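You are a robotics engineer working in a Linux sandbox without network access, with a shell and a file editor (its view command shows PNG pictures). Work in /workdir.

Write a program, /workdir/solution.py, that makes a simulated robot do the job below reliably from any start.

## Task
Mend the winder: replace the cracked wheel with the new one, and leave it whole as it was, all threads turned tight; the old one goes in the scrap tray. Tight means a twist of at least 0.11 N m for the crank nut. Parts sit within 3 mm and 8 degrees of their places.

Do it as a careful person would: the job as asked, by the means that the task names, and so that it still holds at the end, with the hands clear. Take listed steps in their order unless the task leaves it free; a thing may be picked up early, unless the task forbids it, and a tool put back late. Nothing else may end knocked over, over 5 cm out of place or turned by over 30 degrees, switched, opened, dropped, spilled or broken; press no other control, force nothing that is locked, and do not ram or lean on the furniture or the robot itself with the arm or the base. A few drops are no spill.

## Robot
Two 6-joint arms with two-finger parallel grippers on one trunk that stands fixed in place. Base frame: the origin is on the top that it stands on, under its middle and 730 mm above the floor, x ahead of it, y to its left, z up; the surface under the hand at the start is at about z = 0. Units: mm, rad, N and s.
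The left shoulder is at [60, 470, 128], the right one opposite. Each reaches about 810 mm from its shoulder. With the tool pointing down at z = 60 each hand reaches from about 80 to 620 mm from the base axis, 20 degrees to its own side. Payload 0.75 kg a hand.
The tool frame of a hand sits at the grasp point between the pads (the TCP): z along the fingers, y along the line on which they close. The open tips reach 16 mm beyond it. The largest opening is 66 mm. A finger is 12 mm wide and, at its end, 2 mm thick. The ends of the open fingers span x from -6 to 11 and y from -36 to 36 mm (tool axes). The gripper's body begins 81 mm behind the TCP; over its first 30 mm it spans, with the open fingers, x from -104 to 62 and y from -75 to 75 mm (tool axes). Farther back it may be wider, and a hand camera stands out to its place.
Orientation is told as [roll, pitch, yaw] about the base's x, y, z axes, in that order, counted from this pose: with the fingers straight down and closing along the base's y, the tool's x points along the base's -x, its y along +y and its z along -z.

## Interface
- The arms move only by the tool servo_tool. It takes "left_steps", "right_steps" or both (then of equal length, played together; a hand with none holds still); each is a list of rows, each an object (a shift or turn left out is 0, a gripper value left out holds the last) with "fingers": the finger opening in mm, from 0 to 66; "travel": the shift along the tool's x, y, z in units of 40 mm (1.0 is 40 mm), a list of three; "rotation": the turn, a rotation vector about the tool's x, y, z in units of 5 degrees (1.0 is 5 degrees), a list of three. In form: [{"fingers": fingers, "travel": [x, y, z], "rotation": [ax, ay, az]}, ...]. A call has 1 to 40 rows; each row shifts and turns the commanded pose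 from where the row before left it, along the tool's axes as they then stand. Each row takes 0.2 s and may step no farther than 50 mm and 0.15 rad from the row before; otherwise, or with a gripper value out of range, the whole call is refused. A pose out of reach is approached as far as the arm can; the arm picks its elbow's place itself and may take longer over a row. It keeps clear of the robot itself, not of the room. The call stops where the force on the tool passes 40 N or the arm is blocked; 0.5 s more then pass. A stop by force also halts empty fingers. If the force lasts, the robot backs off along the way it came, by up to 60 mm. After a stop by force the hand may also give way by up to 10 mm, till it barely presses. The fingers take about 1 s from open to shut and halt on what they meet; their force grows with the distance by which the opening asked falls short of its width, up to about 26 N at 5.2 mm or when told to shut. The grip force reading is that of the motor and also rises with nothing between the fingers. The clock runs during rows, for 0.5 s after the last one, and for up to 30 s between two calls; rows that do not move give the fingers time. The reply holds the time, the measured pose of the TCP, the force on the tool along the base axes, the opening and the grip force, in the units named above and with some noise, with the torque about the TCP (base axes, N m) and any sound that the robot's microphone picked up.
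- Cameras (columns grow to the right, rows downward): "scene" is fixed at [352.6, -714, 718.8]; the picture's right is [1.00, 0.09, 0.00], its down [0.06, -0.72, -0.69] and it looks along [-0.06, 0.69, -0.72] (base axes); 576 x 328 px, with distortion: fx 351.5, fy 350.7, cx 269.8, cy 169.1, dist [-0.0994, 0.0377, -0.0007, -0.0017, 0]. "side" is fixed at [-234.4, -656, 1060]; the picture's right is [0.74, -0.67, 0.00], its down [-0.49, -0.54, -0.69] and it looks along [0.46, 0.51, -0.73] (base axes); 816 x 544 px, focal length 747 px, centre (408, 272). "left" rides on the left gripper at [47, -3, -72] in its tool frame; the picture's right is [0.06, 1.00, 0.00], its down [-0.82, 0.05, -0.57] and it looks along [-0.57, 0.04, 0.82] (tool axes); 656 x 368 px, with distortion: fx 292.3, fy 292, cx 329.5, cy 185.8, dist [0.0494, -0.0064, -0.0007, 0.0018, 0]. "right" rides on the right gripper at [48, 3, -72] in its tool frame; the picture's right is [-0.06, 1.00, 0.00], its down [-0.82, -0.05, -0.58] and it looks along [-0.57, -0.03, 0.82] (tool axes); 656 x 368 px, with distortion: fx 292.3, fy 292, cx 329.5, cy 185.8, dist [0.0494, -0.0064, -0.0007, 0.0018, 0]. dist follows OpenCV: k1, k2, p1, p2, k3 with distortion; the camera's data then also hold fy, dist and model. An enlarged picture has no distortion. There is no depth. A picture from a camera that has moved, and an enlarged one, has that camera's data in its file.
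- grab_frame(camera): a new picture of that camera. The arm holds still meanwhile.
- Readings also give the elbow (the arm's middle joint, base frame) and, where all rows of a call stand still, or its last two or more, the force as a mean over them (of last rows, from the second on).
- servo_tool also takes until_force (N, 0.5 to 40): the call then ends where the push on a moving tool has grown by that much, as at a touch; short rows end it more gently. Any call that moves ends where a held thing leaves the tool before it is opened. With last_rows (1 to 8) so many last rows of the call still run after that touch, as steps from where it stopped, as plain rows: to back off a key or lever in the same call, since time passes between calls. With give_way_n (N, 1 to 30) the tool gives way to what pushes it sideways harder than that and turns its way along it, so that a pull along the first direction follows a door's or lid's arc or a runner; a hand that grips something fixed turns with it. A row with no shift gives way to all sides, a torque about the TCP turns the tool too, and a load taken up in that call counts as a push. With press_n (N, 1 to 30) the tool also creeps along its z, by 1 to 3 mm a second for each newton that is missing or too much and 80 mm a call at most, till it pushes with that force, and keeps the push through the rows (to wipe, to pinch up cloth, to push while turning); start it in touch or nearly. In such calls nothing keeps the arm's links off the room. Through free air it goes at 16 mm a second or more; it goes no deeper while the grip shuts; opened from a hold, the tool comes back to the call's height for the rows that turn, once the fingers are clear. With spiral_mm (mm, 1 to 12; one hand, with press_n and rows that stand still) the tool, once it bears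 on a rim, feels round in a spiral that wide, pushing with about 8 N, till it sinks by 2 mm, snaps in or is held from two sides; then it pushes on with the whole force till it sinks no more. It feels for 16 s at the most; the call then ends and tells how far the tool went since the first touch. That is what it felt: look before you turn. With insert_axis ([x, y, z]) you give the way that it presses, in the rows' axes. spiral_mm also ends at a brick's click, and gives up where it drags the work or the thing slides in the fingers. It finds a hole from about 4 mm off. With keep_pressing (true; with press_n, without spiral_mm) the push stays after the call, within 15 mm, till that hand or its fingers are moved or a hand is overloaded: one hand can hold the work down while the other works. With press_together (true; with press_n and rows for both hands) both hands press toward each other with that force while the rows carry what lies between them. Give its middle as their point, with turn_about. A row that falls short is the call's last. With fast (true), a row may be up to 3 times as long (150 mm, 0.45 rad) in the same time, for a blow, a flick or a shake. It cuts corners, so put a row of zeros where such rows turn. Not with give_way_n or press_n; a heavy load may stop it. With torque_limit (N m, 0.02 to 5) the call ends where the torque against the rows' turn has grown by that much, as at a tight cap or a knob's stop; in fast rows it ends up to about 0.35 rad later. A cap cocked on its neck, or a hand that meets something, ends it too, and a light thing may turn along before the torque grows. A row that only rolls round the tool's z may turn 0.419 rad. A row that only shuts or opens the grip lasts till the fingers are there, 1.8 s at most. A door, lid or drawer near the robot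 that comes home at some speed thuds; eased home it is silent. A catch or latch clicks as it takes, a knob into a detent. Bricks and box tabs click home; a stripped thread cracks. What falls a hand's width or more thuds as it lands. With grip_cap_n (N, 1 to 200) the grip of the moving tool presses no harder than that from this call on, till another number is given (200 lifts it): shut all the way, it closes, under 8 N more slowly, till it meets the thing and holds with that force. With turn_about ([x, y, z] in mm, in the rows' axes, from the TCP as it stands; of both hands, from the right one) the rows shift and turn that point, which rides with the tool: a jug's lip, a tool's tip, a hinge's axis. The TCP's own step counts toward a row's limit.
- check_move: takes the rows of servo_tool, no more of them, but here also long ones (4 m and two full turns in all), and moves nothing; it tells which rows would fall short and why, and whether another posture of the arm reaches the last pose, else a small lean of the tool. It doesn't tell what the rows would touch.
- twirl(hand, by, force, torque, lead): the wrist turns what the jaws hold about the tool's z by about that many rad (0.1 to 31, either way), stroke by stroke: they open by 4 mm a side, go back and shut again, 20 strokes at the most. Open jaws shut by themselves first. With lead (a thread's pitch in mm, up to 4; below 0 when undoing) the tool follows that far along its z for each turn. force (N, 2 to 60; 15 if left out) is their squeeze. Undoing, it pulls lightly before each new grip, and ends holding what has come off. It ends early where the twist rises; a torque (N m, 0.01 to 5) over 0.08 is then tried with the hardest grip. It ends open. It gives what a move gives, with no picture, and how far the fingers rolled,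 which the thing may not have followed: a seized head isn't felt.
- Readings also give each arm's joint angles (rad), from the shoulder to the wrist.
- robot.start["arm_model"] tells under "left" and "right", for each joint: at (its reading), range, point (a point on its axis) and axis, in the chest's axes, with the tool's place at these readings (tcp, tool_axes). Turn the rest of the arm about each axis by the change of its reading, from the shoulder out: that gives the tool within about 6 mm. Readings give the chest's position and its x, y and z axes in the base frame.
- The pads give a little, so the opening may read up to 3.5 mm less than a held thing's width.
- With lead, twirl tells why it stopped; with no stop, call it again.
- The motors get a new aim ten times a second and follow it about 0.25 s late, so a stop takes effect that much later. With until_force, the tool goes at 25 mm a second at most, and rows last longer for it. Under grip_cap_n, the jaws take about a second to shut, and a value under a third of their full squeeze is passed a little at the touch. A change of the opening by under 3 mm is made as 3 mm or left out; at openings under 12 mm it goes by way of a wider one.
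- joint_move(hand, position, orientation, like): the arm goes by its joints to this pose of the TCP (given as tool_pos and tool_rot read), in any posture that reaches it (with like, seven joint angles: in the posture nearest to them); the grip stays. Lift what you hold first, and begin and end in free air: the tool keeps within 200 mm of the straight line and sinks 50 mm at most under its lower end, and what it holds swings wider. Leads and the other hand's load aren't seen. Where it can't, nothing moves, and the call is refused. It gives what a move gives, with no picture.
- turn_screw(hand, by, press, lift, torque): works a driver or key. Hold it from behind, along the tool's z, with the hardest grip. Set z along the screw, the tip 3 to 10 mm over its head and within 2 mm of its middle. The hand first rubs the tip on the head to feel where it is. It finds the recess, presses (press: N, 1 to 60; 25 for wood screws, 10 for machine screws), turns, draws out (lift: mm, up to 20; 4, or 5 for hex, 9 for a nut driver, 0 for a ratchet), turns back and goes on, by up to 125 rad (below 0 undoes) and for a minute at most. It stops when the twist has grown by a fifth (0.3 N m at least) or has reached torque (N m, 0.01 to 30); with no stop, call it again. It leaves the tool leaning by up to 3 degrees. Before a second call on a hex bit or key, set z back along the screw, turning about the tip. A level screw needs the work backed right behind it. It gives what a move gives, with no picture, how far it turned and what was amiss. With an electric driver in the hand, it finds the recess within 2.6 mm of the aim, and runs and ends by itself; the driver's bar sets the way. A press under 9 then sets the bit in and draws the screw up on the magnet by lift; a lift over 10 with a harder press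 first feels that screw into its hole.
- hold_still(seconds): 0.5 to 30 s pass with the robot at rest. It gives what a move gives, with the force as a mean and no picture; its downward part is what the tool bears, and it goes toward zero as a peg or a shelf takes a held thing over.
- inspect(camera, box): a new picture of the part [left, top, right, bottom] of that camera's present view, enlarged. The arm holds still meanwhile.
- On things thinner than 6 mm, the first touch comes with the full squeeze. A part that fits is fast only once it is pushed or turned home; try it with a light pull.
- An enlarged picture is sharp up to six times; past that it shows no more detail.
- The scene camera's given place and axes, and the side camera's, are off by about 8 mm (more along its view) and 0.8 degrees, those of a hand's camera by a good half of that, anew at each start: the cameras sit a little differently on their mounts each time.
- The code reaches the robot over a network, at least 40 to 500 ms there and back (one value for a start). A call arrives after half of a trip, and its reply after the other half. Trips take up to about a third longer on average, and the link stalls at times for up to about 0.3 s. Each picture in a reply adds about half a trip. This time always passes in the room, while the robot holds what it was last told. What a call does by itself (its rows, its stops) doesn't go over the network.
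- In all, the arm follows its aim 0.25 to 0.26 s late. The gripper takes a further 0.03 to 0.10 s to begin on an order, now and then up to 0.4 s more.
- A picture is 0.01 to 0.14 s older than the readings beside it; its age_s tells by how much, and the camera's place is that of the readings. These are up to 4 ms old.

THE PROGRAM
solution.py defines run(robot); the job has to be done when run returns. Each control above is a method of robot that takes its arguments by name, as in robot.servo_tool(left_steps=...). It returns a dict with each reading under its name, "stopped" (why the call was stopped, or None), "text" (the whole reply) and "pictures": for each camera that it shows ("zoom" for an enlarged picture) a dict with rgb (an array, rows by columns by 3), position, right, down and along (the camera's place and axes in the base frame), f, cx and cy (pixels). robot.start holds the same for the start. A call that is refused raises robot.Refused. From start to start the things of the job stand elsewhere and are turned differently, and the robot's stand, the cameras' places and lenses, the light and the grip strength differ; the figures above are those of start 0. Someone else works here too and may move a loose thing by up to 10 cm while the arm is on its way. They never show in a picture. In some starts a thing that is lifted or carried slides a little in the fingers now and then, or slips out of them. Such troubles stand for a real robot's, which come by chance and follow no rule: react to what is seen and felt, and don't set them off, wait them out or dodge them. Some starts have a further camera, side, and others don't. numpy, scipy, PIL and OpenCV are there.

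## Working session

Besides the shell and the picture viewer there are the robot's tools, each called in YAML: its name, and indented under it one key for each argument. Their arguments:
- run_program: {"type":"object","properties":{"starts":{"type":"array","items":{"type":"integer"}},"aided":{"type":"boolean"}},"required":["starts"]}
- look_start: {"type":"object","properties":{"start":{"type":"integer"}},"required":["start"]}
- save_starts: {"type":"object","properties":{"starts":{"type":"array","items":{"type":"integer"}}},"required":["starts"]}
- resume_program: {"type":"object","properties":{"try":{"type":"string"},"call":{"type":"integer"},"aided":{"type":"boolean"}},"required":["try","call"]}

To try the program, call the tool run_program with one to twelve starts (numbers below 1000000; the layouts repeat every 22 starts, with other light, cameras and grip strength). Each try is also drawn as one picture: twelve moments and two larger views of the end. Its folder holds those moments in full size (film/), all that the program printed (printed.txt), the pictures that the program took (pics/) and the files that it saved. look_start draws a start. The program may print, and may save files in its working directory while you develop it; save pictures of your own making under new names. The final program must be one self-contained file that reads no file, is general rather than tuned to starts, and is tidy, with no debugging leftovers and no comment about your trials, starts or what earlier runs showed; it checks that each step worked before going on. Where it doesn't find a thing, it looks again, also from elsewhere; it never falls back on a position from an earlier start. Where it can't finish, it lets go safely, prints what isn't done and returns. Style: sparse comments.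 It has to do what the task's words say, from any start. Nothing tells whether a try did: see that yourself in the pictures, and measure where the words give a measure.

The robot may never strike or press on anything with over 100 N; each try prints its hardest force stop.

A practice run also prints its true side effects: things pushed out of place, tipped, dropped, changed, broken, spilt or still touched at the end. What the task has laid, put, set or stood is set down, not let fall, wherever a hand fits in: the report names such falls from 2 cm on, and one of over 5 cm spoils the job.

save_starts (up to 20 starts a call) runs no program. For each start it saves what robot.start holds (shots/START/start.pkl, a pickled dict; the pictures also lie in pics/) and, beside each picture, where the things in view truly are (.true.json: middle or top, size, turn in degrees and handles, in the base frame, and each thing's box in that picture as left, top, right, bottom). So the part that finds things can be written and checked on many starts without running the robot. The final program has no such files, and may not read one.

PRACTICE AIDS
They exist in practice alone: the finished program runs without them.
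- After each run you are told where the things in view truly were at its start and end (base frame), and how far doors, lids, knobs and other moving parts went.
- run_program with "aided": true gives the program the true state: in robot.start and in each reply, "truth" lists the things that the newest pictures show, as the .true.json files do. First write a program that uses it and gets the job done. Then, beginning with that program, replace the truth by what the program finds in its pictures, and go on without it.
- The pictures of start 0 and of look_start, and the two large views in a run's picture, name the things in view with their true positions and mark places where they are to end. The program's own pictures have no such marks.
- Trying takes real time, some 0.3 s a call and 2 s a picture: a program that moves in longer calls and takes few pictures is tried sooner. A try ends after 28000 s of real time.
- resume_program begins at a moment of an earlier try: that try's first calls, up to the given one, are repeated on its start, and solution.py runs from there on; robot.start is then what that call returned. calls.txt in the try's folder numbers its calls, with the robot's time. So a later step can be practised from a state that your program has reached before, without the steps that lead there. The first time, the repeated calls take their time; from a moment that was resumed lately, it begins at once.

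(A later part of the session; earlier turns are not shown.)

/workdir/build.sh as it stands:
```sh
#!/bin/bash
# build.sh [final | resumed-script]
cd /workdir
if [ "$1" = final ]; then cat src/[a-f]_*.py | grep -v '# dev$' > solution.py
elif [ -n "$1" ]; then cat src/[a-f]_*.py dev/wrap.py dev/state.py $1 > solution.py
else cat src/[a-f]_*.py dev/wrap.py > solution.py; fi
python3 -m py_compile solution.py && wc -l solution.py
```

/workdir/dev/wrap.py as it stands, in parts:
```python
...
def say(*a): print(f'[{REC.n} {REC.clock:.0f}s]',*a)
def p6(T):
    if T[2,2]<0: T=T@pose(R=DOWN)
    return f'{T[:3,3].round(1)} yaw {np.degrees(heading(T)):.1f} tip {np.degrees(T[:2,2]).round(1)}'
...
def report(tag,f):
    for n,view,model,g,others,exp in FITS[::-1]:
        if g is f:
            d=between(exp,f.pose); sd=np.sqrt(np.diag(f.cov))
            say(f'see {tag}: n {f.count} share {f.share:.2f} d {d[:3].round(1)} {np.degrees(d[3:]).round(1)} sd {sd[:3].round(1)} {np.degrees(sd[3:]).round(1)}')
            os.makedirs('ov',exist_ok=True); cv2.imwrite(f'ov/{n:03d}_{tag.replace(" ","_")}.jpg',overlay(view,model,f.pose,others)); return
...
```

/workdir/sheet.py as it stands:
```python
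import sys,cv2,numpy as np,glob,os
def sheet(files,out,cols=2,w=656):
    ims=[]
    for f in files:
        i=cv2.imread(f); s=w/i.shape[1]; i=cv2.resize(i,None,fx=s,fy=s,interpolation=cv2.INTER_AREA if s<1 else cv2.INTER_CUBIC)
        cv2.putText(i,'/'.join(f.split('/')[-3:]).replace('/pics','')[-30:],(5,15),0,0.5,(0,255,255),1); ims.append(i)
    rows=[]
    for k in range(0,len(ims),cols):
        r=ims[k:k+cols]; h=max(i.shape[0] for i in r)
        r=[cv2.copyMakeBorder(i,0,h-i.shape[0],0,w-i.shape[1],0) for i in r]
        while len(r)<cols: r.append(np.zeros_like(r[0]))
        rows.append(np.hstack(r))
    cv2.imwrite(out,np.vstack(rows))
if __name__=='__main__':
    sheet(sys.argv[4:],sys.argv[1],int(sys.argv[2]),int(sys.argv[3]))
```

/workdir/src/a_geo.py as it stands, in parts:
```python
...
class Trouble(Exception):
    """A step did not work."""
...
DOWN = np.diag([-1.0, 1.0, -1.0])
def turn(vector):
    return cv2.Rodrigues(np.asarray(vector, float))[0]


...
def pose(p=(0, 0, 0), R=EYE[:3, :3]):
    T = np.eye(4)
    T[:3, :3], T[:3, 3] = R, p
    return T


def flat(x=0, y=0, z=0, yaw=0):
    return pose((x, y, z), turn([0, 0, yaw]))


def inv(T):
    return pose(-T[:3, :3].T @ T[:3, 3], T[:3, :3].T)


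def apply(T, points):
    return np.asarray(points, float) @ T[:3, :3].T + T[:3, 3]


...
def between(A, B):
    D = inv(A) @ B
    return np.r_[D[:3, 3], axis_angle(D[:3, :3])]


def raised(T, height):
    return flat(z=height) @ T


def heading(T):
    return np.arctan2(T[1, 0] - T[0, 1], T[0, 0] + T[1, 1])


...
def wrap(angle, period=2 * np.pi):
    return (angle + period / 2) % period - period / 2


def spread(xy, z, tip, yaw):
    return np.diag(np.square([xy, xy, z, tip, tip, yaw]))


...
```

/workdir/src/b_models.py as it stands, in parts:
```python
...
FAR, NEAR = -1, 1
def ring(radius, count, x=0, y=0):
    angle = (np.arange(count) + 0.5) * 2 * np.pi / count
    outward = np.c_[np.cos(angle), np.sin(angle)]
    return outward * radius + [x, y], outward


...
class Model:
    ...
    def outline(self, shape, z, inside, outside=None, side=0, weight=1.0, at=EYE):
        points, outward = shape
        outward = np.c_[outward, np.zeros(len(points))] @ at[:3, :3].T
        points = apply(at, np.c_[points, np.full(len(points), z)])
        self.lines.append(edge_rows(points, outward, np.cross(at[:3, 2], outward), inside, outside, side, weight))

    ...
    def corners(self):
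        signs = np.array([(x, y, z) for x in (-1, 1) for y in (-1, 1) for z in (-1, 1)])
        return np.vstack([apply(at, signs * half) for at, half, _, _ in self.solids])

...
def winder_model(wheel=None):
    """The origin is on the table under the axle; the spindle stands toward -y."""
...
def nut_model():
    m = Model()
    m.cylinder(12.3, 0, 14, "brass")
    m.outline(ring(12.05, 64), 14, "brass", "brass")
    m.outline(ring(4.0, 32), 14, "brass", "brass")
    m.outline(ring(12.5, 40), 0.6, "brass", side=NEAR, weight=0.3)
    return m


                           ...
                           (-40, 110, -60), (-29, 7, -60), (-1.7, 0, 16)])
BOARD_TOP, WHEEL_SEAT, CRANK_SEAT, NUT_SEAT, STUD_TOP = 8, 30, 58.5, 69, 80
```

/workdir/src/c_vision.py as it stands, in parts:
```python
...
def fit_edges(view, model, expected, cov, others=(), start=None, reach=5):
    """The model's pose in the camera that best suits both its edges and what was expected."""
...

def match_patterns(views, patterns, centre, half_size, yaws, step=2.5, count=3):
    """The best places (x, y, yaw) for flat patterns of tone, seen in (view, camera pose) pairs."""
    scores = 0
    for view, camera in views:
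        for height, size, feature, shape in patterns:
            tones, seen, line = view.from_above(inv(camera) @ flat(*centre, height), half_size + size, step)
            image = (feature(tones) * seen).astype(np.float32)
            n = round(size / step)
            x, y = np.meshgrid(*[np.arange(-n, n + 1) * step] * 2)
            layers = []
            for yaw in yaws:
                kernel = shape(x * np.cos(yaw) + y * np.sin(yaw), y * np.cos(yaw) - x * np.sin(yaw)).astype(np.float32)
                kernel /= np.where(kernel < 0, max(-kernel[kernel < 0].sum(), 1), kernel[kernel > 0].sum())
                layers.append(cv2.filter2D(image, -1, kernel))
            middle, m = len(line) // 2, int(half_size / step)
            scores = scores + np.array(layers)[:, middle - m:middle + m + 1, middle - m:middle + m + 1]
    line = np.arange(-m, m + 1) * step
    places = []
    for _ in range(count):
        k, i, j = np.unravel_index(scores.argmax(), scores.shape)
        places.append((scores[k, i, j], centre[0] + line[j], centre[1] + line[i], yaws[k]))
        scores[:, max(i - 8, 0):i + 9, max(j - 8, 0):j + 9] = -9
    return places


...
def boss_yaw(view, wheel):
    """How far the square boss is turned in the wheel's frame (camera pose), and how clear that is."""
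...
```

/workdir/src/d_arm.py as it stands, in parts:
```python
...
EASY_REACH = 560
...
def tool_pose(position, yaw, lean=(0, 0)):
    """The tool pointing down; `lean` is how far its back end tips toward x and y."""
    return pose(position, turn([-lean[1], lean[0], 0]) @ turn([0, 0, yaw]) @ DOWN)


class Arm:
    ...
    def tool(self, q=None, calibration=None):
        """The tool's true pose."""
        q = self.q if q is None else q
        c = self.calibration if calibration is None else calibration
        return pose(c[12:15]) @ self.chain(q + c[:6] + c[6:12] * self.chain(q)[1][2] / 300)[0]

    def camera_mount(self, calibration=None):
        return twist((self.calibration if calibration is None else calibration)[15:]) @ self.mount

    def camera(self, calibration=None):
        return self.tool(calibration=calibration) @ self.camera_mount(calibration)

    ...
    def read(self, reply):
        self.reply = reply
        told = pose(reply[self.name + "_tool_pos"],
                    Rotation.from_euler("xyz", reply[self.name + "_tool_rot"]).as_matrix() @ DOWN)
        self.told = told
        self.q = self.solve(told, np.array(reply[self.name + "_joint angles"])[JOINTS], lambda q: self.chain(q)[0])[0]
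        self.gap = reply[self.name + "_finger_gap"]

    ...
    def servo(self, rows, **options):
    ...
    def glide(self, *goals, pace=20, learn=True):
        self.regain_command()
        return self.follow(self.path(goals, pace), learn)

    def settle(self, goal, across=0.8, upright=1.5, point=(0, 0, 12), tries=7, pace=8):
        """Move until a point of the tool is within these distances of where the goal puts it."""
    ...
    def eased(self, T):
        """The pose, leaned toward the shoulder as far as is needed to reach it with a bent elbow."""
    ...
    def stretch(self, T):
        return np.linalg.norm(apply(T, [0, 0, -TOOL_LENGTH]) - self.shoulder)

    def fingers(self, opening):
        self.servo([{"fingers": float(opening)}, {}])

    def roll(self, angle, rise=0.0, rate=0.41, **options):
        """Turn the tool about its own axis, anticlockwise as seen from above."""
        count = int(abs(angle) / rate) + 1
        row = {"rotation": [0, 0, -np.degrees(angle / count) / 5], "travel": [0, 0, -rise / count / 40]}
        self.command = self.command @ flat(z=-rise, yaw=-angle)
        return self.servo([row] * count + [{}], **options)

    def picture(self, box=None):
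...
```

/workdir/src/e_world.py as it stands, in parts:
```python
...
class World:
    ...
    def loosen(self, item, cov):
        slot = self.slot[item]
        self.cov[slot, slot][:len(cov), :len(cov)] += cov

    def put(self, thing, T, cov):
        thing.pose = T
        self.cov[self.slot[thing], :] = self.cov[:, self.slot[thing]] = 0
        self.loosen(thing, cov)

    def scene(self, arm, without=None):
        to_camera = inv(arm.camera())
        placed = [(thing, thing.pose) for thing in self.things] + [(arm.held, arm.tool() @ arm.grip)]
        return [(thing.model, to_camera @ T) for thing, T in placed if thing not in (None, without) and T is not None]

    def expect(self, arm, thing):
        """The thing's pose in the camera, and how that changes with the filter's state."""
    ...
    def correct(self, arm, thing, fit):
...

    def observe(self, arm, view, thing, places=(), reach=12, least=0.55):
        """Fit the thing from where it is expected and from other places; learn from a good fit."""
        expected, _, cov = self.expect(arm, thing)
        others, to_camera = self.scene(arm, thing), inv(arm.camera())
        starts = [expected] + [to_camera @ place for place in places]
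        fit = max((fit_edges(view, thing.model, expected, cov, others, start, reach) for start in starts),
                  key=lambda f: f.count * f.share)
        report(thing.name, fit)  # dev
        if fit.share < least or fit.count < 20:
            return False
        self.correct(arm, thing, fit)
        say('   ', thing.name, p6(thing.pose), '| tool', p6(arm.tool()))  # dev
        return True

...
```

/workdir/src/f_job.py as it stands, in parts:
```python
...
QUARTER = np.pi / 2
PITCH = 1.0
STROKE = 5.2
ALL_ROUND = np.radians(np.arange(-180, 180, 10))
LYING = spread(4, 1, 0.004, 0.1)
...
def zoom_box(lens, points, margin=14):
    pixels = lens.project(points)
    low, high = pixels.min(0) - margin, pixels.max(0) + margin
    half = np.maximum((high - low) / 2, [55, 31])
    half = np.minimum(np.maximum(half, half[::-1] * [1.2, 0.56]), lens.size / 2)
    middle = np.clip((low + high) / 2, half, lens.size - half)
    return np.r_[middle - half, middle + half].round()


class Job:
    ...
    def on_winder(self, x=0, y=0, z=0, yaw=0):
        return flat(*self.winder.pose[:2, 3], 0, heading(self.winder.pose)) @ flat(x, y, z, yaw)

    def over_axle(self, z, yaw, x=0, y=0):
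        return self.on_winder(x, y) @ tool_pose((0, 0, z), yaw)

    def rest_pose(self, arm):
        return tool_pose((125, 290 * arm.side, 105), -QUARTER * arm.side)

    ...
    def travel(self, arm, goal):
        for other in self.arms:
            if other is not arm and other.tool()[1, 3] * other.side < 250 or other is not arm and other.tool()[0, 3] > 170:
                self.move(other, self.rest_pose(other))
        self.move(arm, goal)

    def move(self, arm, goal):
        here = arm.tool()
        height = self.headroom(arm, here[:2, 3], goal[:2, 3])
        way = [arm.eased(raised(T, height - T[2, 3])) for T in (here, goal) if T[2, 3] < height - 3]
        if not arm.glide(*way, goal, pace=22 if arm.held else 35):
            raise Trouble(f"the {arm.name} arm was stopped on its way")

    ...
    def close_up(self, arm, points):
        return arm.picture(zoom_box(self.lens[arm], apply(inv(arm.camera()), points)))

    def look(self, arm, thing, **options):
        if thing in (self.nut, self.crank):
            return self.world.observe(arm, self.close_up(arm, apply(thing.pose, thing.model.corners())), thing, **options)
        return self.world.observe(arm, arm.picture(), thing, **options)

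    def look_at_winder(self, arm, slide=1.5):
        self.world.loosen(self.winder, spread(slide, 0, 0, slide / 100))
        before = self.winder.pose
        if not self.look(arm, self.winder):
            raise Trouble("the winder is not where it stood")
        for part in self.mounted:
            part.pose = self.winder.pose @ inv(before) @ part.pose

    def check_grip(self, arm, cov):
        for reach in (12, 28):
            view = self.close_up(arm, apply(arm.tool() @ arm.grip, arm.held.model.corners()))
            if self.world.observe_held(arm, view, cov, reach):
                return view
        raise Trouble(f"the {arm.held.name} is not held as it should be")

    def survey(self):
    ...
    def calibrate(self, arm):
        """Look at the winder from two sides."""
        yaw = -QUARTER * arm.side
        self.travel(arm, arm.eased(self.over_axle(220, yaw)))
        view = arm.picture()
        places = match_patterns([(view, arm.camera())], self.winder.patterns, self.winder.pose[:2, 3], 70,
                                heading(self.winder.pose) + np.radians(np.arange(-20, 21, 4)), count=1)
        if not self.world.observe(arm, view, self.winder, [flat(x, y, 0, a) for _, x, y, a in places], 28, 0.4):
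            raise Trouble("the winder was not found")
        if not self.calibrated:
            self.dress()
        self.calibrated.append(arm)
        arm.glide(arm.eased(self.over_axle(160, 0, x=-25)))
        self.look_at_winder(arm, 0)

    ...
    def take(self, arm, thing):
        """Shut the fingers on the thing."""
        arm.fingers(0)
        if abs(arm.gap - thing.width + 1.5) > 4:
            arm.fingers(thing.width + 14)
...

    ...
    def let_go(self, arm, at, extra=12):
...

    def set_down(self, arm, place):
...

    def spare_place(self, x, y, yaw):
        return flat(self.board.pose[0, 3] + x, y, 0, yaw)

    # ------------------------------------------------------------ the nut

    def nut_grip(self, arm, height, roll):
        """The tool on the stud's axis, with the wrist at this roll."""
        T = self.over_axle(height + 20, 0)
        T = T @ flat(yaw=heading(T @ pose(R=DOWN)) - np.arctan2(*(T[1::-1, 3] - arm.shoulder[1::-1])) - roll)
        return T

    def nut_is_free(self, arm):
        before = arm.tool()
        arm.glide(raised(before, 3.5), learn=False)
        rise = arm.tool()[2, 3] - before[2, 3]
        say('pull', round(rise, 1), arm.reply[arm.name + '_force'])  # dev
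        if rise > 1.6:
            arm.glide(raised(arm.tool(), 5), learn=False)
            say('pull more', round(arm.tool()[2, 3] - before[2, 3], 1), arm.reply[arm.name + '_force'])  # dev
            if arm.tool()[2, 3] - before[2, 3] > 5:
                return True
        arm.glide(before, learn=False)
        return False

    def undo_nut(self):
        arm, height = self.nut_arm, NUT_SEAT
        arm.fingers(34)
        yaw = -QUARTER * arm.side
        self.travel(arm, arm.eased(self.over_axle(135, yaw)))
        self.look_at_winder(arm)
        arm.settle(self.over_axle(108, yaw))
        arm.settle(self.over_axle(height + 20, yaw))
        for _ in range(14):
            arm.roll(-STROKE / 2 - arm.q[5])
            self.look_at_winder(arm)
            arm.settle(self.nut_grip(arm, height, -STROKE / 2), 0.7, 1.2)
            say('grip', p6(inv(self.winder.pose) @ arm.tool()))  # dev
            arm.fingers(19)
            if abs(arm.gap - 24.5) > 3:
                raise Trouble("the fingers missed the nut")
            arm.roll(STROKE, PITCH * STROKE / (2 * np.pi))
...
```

View /workdir/pics/a.png

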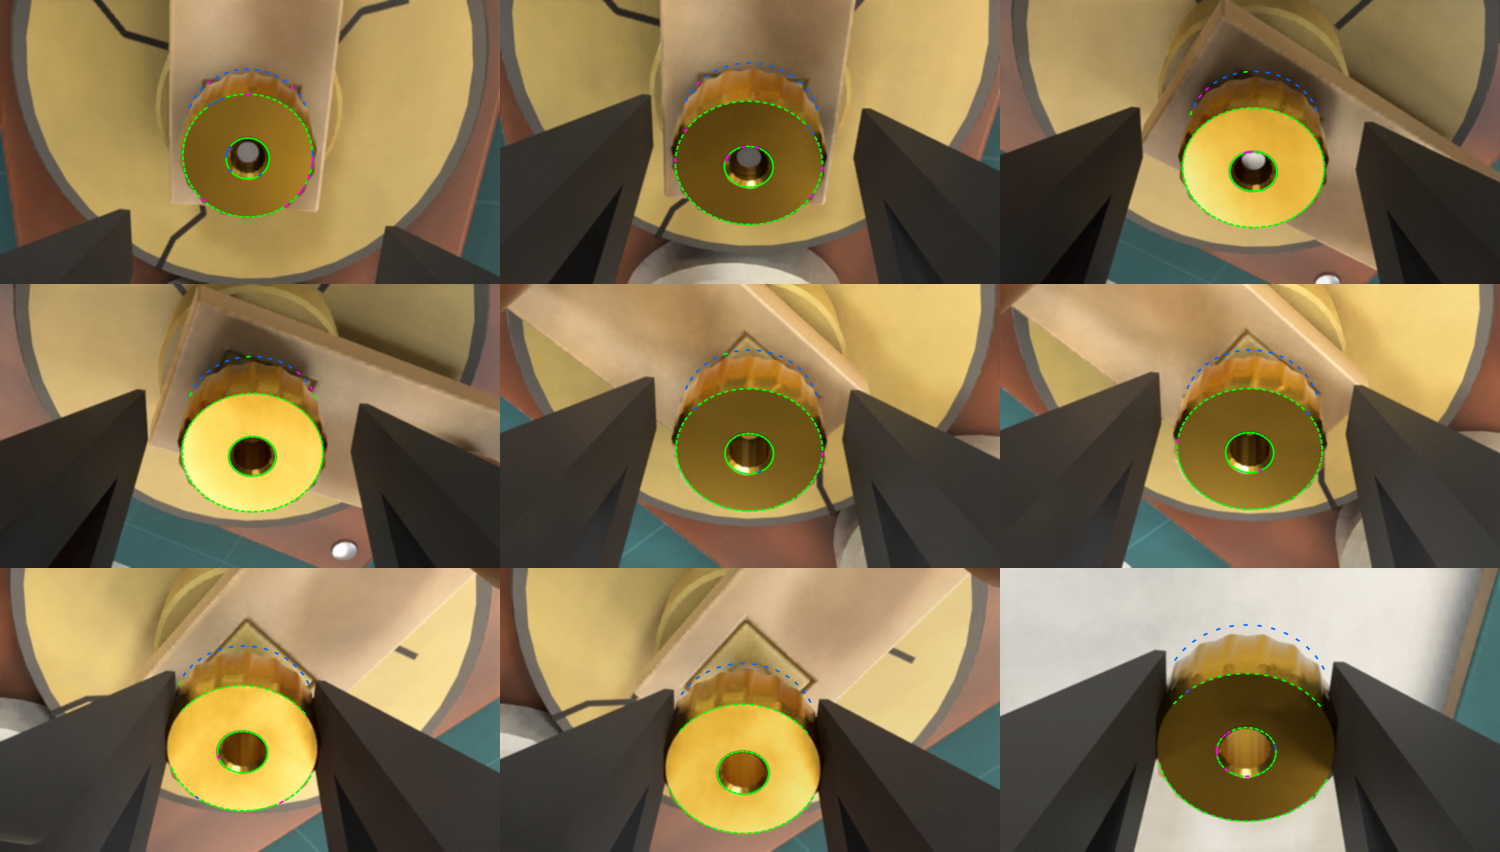

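```bash
cd /workdir; python3 - <<'EOF'
s=open('/workdir/src/b_models.py').read()
s=s.replace('''    m.outline(ring(12.5, 40), 0.6, "brass", side=NEAR, weight=0.3)
''','')
s=s.replace("BOARD_TOP, WHEEL_SEAT, CRANK_SEAT, NUT_SEAT, STUD_TOP = 8, 30, 58.5, 69, 80","BOARD_TOP, TRAY_FLOOR, PLATE_TOP = 8, 12, 26\nWHEEL_SEAT, CRANK_SEAT, BOSS_TOP, NUT_SEAT, THREAD_END, STUD_TOP = 30, 58, 68, 69, 75, 80")
open('/workdir/src/b_models.py','w').write(s)

s=open('/workdir/src/c_vision.py').read()
s=s.replace('''def match_patterns(''','''def best_fit(view, model, expected, cov, others, reach, starts=()):
    """Fit from the expected pose; unless that is plainly right, from other starts as well."""
    fits = []
    for start in [*starts, expected] + [expected @ flat(*xy) for xy in ring(0.8 * reach, 5)[0]]:
        fits.append(fit_edges(view, model, expected, cov, others, start, reach))
        if fits[-1].share > 0.85:
            break
    return max(fits, key=lambda fit: fit.count * fit.share)


def match_patterns(''')
open('/workdir/src/c_vision.py','w').write(s)

s=open('/workdir/src/e_world.py').read()
i=s.index("    def observe(")
s=s[:i]+'''    def observe(self, arm, view, thing, reach=5, least=0.55, places=()):
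        """Fit the thing in the picture, and learn from a good fit."""
        expected, _, cov = self.expect(arm, thing)
        starts = [inv(arm.camera()) @ place for place in places]
        fit = best_fit(view, thing.model, expected, cov, self.scene(arm, thing), reach, starts)
        report(thing.name, fit)  # dev
        if fit.share < least or fit.count < 20:
            return False
        self.correct(arm, thing, fit)
        say('   ', thing.name, p6(thing.pose), '| tool', p6(arm.tool()))  # dev
        return True

    def observe_held(self, arm, view, cov, reach, least=0.55):
        expected = inv(arm.camera_mount()) @ arm.grip
        fit = best_fit(view, arm.held.model, expected, cov, self.scene(arm, arm.held), reach)
        report('held ' + arm.held.name, fit)  # dev
        if fit.share < least or fit.count < 20:
            return False
        arm.grip = arm.camera_mount() @ fit.pose
        say('    grip', p6(inv(arm.grip)))  # dev
        return True


'''
open('/workdir/src/e_world.py','w').write(s)

s=open('/workdir/src/f_job.py').read()
s=s.replace("STROKE = 5.2","STROKE = 5.0")
s=s.replace("half = np.maximum((high - low) / 2, [55, 31])","half = np.maximum((high - low) / 2, [90, 50])")
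s=s.replace("[flat(x, y, 0, a) for _, x, y, a in places], 28, 0.4)","22, 0.4, [flat(x, y, 0, a) for _, x, y, a in places])")
s=s.replace("for reach in (12, 28):","for reach in (3, 8):")
s=s.replace('''        if not self.look(arm, self.winder):''','''        if not self.look(arm, self.winder, reach=4 + 2 * slide):''')
s=s.replace('''        if thing in (self.nut, self.crank):
            return self.world.observe(arm, self.close_up(arm, apply(thing.pose, thing.model.corners())), thing, **options)
        return self.world.observe(arm, arm.picture(), thing, **options)
''','''        small = thing in (self.nut, self.crank)
        view = self.close_up(arm, apply(thing.pose, thing.model.corners())) if small else arm.picture()
        return self.world.observe(arm, view, thing, **options)
''')
i=s.index("    def spare_place")
s=s[:i]+'''    def spare_place(self, x, y, yaw):
        return flat(self.board.pose[0, 3] + x, y, 0, yaw)

    def floor(self, x, y):
        for thing, low, high, z in ((self.winder, (-65, -175), (65, 75), PLATE_TOP),
                                    (self.tray, (-78, -78), (78, 78), TRAY_FLOOR),
                                    (self.board, (-110, -440), (110, 340), BOARD_TOP)):
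            point = apply(inv(thing.pose), [x, y, 0])[:2]
            if (point > low).all() and (point < high).all():
                return z
        return 0

    def search(self, arm, thing):
        """Look for a loose thing round its last place."""
        last = thing.pose
        for dx, dy in ((0, 0), (-40, 100), (-40, -100), (-110, 0), (60, 0)):
            x, y = last[:2, 3] + [dx, dy]
            self.travel(arm, arm.eased(tool_pose((x - 30, y, 175), 0)))
            view = arm.picture()
            for score, px, py, yaw in match_patterns([(view, arm.camera())], thing.patterns, (x, y), 170, thing.yaws):
                say('candidate', score, px, py, yaw)  # dev
                self.world.put(thing, flat(px, py, self.floor(px, py), yaw), spread(8, 1, 0.01, 0.1))
                if self.world.observe(arm, view, thing, 12):
                    return
            thing.pose = last
        raise Trouble(f"the {thing.name} was not found")

    def pick(self, arm, thing, hold, orient=None):
        arm.fingers(thing.width + 16)
        for _ in range(5):
            before = thing.pose
            self.travel(arm, raised(before @ hold, 50))
            self.world.put(thing, before, LYING)
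            if not self.look(arm, thing, reach=8):
                self.search(arm, thing)
            if orient:
                orient(arm)
            shift = between(before, thing.pose)
            if np.linalg.norm(shift[:3]) < 12 and abs(shift[5]) < 0.2:
                break
        else:
            raise Trouble(f"the {thing.name} does not keep still")
        goal = thing.pose @ hold
        arm.settle(raised(goal, 17), 1.5, 3)
        arm.settle(goal, 1, 1)
        say('pick', between(goal, arm.tool()))  # dev
        self.take(arm, thing)
        arm.glide(raised(arm.tool(), 25), pace=6, learn=False)

    def height_over(self, arm, seat):
        return (arm.tool() @ arm.grip)[2, 3] - seat[2, 3]

    def slip_on(self, arm, seat, entry, play):
        """Lower the held part onto its seat; where it catches, lift it and try a little to the side."""
        point = arm.grip[:3, 3]
        shifts = np.vstack([np.zeros((3, 2)), ring(play, 6)[0], ring(2 * play, 8)[0]])
        for shift in shifts:
            goal = seat @ flat(*shift) @ inv(arm.grip)
            arm.settle(raised(goal, entry + 3), play / 2, 1.5, point)
            height = self.height_over(arm, seat)
            while height > 0.8:
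                wanted = max(height - 6, -1)
                arm.glide(raised(goal, wanted), pace=1.5, learn=False)
                before, height = height, self.height_over(arm, seat)
                say('slip', p6(inv(seat) @ arm.tool() @ arm.grip), 'wanted', round(wanted, 1), arm.reply[arm.name + '_force'])  # dev
                if height > max(wanted, 0) + 2 and arm.reply[arm.name + "_force"][2] > 4:
                    break
            else:
                return
            entry = height
        raise Trouble(f"the {arm.held.name} does not go on")

    # ------------------------------------------------------------ the nut

    def nut_grip(self, arm, roll):
        """The tool on the nut's axis, with the wrist at this roll."""
        point = self.nut.pose[:3, 3] + [0, 0, 20]
        return tool_pose(point, np.arctan2(*(point[1::-1] - arm.shoulder[1::-1])) + roll)

    def regrip_nut(self, arm, roll):
        arm.roll(roll - arm.q[5])
        self.world.loosen(self.nut, spread(1.5, 0.3, 0, 0))
        if not self.look(arm, self.nut, reach=2.5):
            raise Trouble("the nut is not on the stud")
        arm.settle(self.nut_grip(arm, roll), 0.9, 1.5)
        say('grip', p6(inv(self.nut.pose) @ arm.tool()))  # dev
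        arm.fingers(19)
        if abs(arm.gap - 24.5) > 3:
            raise Trouble("the fingers missed the nut")

    def turn_nut(self, arm, angle, **options):
        rise = PITCH * angle / (2 * np.pi)
        arm.roll(angle, rise, **options)
        self.nut.pose = raised(self.nut.pose, rise)

    def nut_is_free(self, arm):
        before = arm.tool()
        for pull in (2.5, 4):
            start = arm.tool()
            arm.glide(raised(start, pull), learn=False)
            say('pull', round(arm.tool()[2, 3] - start[2, 3], 1), arm.reply[arm.name + '_force'])  # dev
            if arm.tool()[2, 3] - start[2, 3] < pull / 2 and arm.reply[arm.name + "_force"][2] < -5:
                arm.glide(before, learn=False)
                return False
        return True

    def undo_nut(self):
        arm, yaw = self.nut_arm, -QUARTER * self.nut_arm.side
        arm.fingers(34)
        self.travel(arm, arm.eased(self.over_axle(135, yaw)))
        self.look_at_winder(arm)
        self.world.put(self.nut, self.on_winder(z=NUT_SEAT), spread(0.5, 0.3, 0.002, 0.002))
        arm.settle(self.over_axle(108, yaw))
        arm.settle(self.over_axle(NUT_SEAT + 20, yaw), 1.5, 2)
        for _ in range(14):
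            self.regrip_nut(arm, -STROKE / 2)
            self.turn_nut(arm, STROKE)
            grip = inv(arm.tool()) @ self.nut.pose
            if self.nut.pose[2, 3] > THREAD_END - 0.35 and self.nut_is_free(arm):
                break
            arm.fingers(32)
        else:
            raise Trouble("the nut does not come off")
        arm.fingers(0)
        self.hold(arm, self.nut)
        arm.grip = flat(z=grip[2, 3]) @ pose(R=DOWN)
        arm.glide(raised(arm.tool(), 10), pace=5)
        arm.roll(-arm.q[5] * 0.6)
        self.set_down(arm, self.spare_place(-150, 125 * arm.side, yaw))
        self.world.loosen(self.winder, spread(5, 0, 0, 0.04))

    def do_up_nut(self):
        arm = self.nut_arm
        self.pick(arm, self.nut, tool_pose((0, 0, 19.5), 0))
        yaw = -QUARTER * arm.side
        self.travel(arm, arm.eased(self.over_axle(125, yaw, x=-30)))
        self.check_grip(arm, spread(1.5, 1, 0.02, 0.002))
        self.look_at_winder(arm)
        self.nut.pose = self.on_winder(z=THREAD_END)
        seat = self.nut_grip(arm, STROKE / 2) @ flat(z=20) @ pose(R=DOWN)
        self.nut.pose = None
        arm.glide(self.over_axle(108, yaw))
        arm.settle(self.over_axle(104, yaw))
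        arm.roll(STROKE / 2 - arm.q[5])
        self.slip_on(arm, seat, STUD_TOP - THREAD_END, 1.2)
        arm.held = None
        self.world.put(self.nut, seat, spread(0.5, 0.3, 0.002, 0.002))
        self.turn_nut(arm, -STROKE)
        if self.nut_is_free(arm):
            raise Trouble("the thread did not take")
        while True:
            arm.fingers(32)
            self.regrip_nut(arm, STROKE / 2)
            left = (self.nut.pose[2, 3] - NUT_SEAT) / PITCH * 2 * np.pi
            if left < STROKE + 1:
                break
            self.turn_nut(arm, -STROKE)
        self.tighten(arm)

    def tighten(self, arm):
        for i in range(25):
            arm.roll(-0.2)
            arm.servo([{}] * 3)
            say('tight', round(arm.q[5], 3), np.degrees(between(arm.command, arm.told)[5]).round(2), arm.reply[arm.name + '_torque'], arm.gap)  # dev

    # ------------------------------------------------------------ crank and wheels

    def lean_for_axle(self, arm, yaw):
        """The tool's turn in the winder's frame, leaned about the closing axis to spare the arm's reach."""
        for lean in np.arange(0, 0.4, 0.03):
            T = min((self.over_axle(115, yaw) @ pose(R=turn([0, a, 0])) for a in (lean, -lean)), key=arm.stretch)
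            if arm.stretch(T) < EASY_REACH:
                break
        return pose(R=(inv(self.on_winder()) @ T)[:3, :3])

    def crank_hold(self):
        return flat(0, 8, 2) @ self.lean_for_axle(self.left, QUARTER) @ flat(-2, 0, -16)

    def wheel_hold(self, arm):
        return flat(0, 0, 15.5) @ self.lean_for_axle(arm, QUARTER if arm is self.left else 0) @ flat(-2, 0, -16)

    def take_off_crank(self):
        arm, hold = self.left, self.crank_hold()
        if arm not in self.calibrated:
            self.calibrate(arm)
        arm.fingers(46)
        self.travel(arm, raised(self.crank.pose @ hold, 60))
        self.look_at_winder(arm, 5)
        self.world.put(self.crank, self.crank.pose, spread(0.7, 0.7, 0.04, 0.1))
        if not self.look(arm, self.crank, least=0.4):
            raise Trouble("the crank was not found")
        goal = self.on_winder(z=CRANK_SEAT, yaw=heading(inv(self.winder.pose) @ self.crank.pose)) @ hold
        arm.settle(raised(goal, 15), 1.5, 3)
        arm.settle(goal, 1, 0.8)
        self.take(arm, self.crank)
        arm.glide(raised(arm.tool(), 30), pace=4, learn=False)
        self.set_down(arm, self.spare_place(-185, 200, -QUARTER))

    def take_off_wheel(self):
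        arm = self.nut_arm
        hold = self.wheel_hold(arm)
        arm.fingers(54)
        self.travel(arm, raised(self.on_winder(z=WHEEL_SEAT) @ hold, 55))
        self.look_at_winder(arm)
        self.old_wheel.pose = self.on_winder(z=WHEEL_SEAT)
        goal = self.old_wheel.pose @ hold
        arm.settle(raised(goal, 18), 1.5, 3)
        arm.settle(goal, 0.8, 1.2)
        self.take(arm, self.old_wheel)
        self.winder.model = winder_model()
        top = raised(arm.tool(), 62)
        arm.glide(top, pace=4, learn=False)
        say('lifted', between(top, arm.tool()), arm.reply[arm.name + '_force'])  # dev
        self.check_grip(arm, spread(1.5, 1.5, 0.03, 0.01))
        arm.glide(self.on_winder(-100, -20) @ inv(self.on_winder()) @ top)
        self.look_at_winder(arm, 3)
        if arm is self.left:
            self.set_down(arm, self.spare_place(-172, 0, -2 * QUARTER))

    def scrap_wheel(self):
        arm = self.right
        if arm.held is None:
            self.old_wheel.pose = flat(*self.old_wheel.pose[:3, 3])
            self.travel(arm, tool_pose(self.old_wheel.pose[:3, 3] + [0, 0, 170], QUARTER))
            self.search(arm, self.old_wheel)
            self.old_wheel.pose = flat(*self.old_wheel.pose[:3, 3], QUARTER)
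            self.pick(arm, self.old_wheel, tool_pose((0, 0, 31.5), 0))
        self.travel(arm, tool_pose(self.tray.pose[:3, 3] + [-150, 0, 120], -QUARTER * 0.9))
        self.check_grip(arm, spread(1.5, 1.5, 0.03, 0.01))
        view = arm.picture()
        score, x, y, yaw = match_patterns([(view, arm.camera())], self.tray.patterns, self.tray.pose[:2, 3], 70, self.tray.yaws)[0]
        self.world.observe(arm, view, self.tray, 15, 0.4, [flat(x, y, BOARD_TOP, yaw)])
        arm.roll(QUARTER)
        self.set_down(arm, flat(*self.tray.pose[:2, 3], TRAY_FLOOR, heading(arm.tool() @ arm.grip)))
        self.move(arm, self.rest_pose(arm))

    def square_up(self, arm):
        """Turn the new wheel's frame to its square boss."""
        wheel = self.new_wheel
        view = self.close_up(arm, apply(wheel.pose, [[-16, -16, 38], [16, 16, 38], [16, -16, 38], [-16, 16, 38]]))
        self.world.observe(arm, view, wheel, 3, 0.4)
        yaw, clarity = boss_yaw(view, inv(arm.camera()) @ wheel.pose)
        say('boss', np.degrees(yaw), clarity)  # dev
        yaw = heading(wheel.pose) + yaw
        wheel.pose = flat(*wheel.pose[:3, 3], -0.85 + wrap(yaw + 0.85, QUARTER))

    def fit_wheel(self):
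        arm, wheel = self.left, self.new_wheel
        self.search(arm, wheel)
        wheel.pose = flat(*wheel.pose[:3, 3], -0.85)
        self.pick(arm, wheel, self.wheel_hold(arm), self.square_up)
        self.travel(arm, self.on_winder(-100, -20, STUD_TOP + 12) @ inv(arm.grip))
        view = self.check_grip(arm, spread(1.5, 1.5, 0.03, 0.002))
        say('boss in hand', boss_yaw(view, inv(arm.camera_mount()) @ arm.grip))  # dev
        self.look_at_winder(arm, 3)
        seat = self.on_winder(z=WHEEL_SEAT)
        arm.glide(self.on_winder(z=STUD_TOP + 12) @ inv(arm.grip), pace=15)
        self.slip_on(arm, seat, STUD_TOP - WHEEL_SEAT, 1.2)
        self.let_go(arm, seat)
        wheel.pose = None
        self.winder.model = winder_model("white")
        arm.glide(raised(arm.tool(), 45), pace=10)
        self.look_at_winder(arm, 3)
        view = self.close_up(arm, apply(self.on_winder(), [[-16, -16, 68], [16, 16, 68], [16, -16, 68], [-16, 16, 68]]))
        self.boss, clarity = boss_yaw(view, inv(arm.camera()) @ self.on_winder(z=WHEEL_SEAT))
        say('boss', np.degrees(self.boss), clarity)  # dev

    def fit_crank(self):
        arm = self.left
        self.pick(arm, self.crank, self.crank_hold())
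        self.travel(arm, self.on_winder(-60, 0, STUD_TOP + 15) @ inv(arm.grip))
        self.check_grip(arm, spread(1.5, 1, 0.03, 0.02))
        arm.glide(self.on_winder(0, 25, STUD_TOP + 15) @ inv(arm.grip))
        self.look_at_winder(arm)
        seat = self.on_winder(z=CRANK_SEAT, yaw=self.boss)
        arm.glide(raised(seat, 28) @ inv(arm.grip))
        self.slip_on(arm, seat, BOSS_TOP - CRANK_SEAT, 0.8)
        self.close_up(arm, apply(seat, self.crank.model.corners()))
        self.let_go(arm, seat)
        self.mounted.append(self.crank)
        arm.glide(raised(arm.tool(), 55), pace=10)
        self.look_at_winder(arm, 2)
        self.world.put(self.crank, self.crank.pose, spread(0.7, 2, 0.04, 0.1))
        self.look(arm, self.crank, least=0.4)


def run(robot):
    job = Job(robot)
    job.survey()
    job.undo_nut()
    job.take_off_crank()
    job.take_off_wheel()
    job.scrap_wheel()
    job.fit_wheel()
    job.fit_crank()
    job.do_up_nut()
'''
open('/workdir/src/f_job.py','w').write(s)
EOF
./build.sh
```

```text
1350 solution.py
```

run_program:
  starts: [4]

```text
start 4: the program ran to its end; ended at 189 s after 101 calls; force stops 0; side effects: bw worn is still touched; picture: runs/012_start4/film.png
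truly, at the start (base frame, mm): new wheel middle [317.0, 324.0, 27.0], turned 179.0 degrees; crank middle [372.0, 162.0, 84.0], turned 90.0 degrees; crank nut middle [372.0, 140.0, 76.0], turned -90.0 degrees; cracked wheel middle [372.0, 140.0, 49.0], turned -90.0 degrees; scrap tray top [372.0, -160.0, 12.0], turned -90.0 degrees; winder base middle [372.0, 90.0, 87.0], turned -90.0 degrees; scrap tray middle [372.0, -160.0, 23.0], turned -90.0 degrees; parts board middle [372.0, 90.0, 4.0], turned -90.0 degrees; winder leaflet middle [604.0, 120.0, 133.0], turned -88.0 degrees
truly, at the end (base frame, mm): new wheel middle [317.0, 324.0, 27.0], turned 179.0 degrees; crank middle [206.0, 201.0, 26.0], turned 2.0 degrees; crank nut middle [222.0, 127.0, 7.0], turned -155.0 degrees; cracked wheel middle [272.0, 122.0, 112.0], turned -88.0 degrees; scrap tray top [372.0, -160.0, 12.0], turned -90.0 degrees; winder base middle [371.0, 91.0, 87.0], turned -90.0 degrees; parts board middle [372.0, 90.0, 4.0], turned -90.0 degrees; scrap tray middle [372.0, -160.0, 23.0], turned -90.0 degrees; winder leaflet middle [604.0, 120.0, 133.0], turned -88.0 degrees
52 100s]     nut [360.7 136.8  73.6] yaw -2.2 tip [-0.1  0. ] | tool [360.9 137.5  93.2] yaw 170.3 tip [ 0.2 -0.2]
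[52 100s] grip [ 0.2  0.6 19.6] yaw 172.5 tip [ 0.3 -0.2]
[57 111s] see nut: n 76 share 0.79 d [-0.2  0.1 -0.1] [-0. -0. -0.] sd [0.1 0.  0.1] [0.1 0.1 1.7]
[57 111s]     nut [360.5 137.   74.3] yaw -2.2 tip [-0.1  0. ] | tool [360.7 138.   92.7] yaw 170.1 tip [ 0.3 -0.3]
[58 112s] grip [-0.4 -0.1 21.4] yaw 171.2 tip [ 0.1 -0.2]
[61 118s] pull 6.0 [0.0, -0.6, -2.0]
[62 119s] pull 8.0 [0.2, -0.3, -2.0]
[67 129s] see held nut: n 66 share 0.86 d [-0.8  0.1  0.6] [ 0.2  0.8 -0. ] sd [0.4 0.1 0.4] [0.4 0.6 1.7]
[67 129s]     grip [ 0.4 -0.  21.6] yaw 0.0 tip [-0.8  0.2]
[70 134s] set down [213.  124.4  -0.4] yaw -89.7 tip [-0.   0.1]
[75 146s] see winder: n 115 share 0.93 d [-3.1  1.5 -0.1] [-0.   0.1  0.2] sd [0.1 0.2 0.2] [0.2 0.2 0.3]
[75 146s]     winder [359.7 136.7   0. ] yaw -1.6 tip [ 0. -0.] | tool [363.3 145.4 134.9] yaw 88.0 tip [-0.1 -0.1]
[76 146s] see crank: n 105 share 0.96 d [ 0.7 -0.6 -0. ] [-2.1 -0.1  0.3] sd [0.1 0.2 0.4] [0.4 0.4 0.1]
[76 146s]     crank [359.6 137.2  57.9] yaw -1.7 tip [-0.   2.1] | tool [362.8 145.9 134.9] yaw 87.9 tip [-0.1 -0.1]
[82 159s] see held crank: n 84 share 0.91 d [-0.1  0.8  0.7] [-0.6 -0.1  0.1] sd [0.1 0.2 0.3] [0.3 0.3 0.1]
[82 159s]     grip [ 0.1  8.5 16.8] yaw 89.8 tip [ 0.1 -2.8]
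[84 163s] set down [176.6 200.3  -0.5] yaw -89.5 tip [0.1 0.3]
[89 171s] see winder: n 142 share 0.95 d [ 0.4  0.7 -0. ] [-0.  -0.1  0.1] sd [0.1 0.1 0.2] [0.2 0.2 0.2]
[89 171s]     winder [359.4 138.    0. ] yaw -1.6 tip [ 0. -0.] | tool [359.6 140.1 111.2] yaw 88.8 tip [ 0.5 -0.5]
[98 186s] lifted [ 0.24 -0.45  2.05 -0.01 -0.01  0.  ] [0.8, -0.4, -2.6]
[99 186s] see held cracked wheel: n 83 share 0.72 d [-0.3  0.4  0.3] [ 0.1  0.2 -0. ] sd [0.1 0.1 0.2] [0.4 0.4 0.6]
[99 186s]     grip [ 0.1  2.7 30.3] yaw 90.1 tip [-0.3  0.1]
[101 188s] see winder: n 18 share 1.00 d [-0.  0. -0.] [ 0.   0.  -0.3] sd [0.9 4.  0.9] [0.2 0.2 0.4]
Traceback (most recent call last):
  File "solution.py", line 1346, in run
    else: _run(REC)
          ~~~~^^^^^
  File "solution.py", line 1271, in run
    job.take_off_wheel()
    ~~~~~~~~~~~~~~~~~~^^
  File "solution.py", line 1195, in take_off_wheel
    self.look_at_winder(arm, 3)
    ~~~~~~~~~~~~~~~~~~~^^^^^^^^
  File "solution.py", line 895, in look_at_winder
    raise Trouble("the winder is not where it stood")
<run_path>.Trouble: the winder is not where it stood

[101 188s] cpu 5
```

```bash
cd /workdir; cd runs/012_start4; python3 ../../sheet.py ../../pics/a.png 3 520 ov/075* ov/076* ov/082* ov/089* ov/099* ov/101*
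```

```text
(no output)
```

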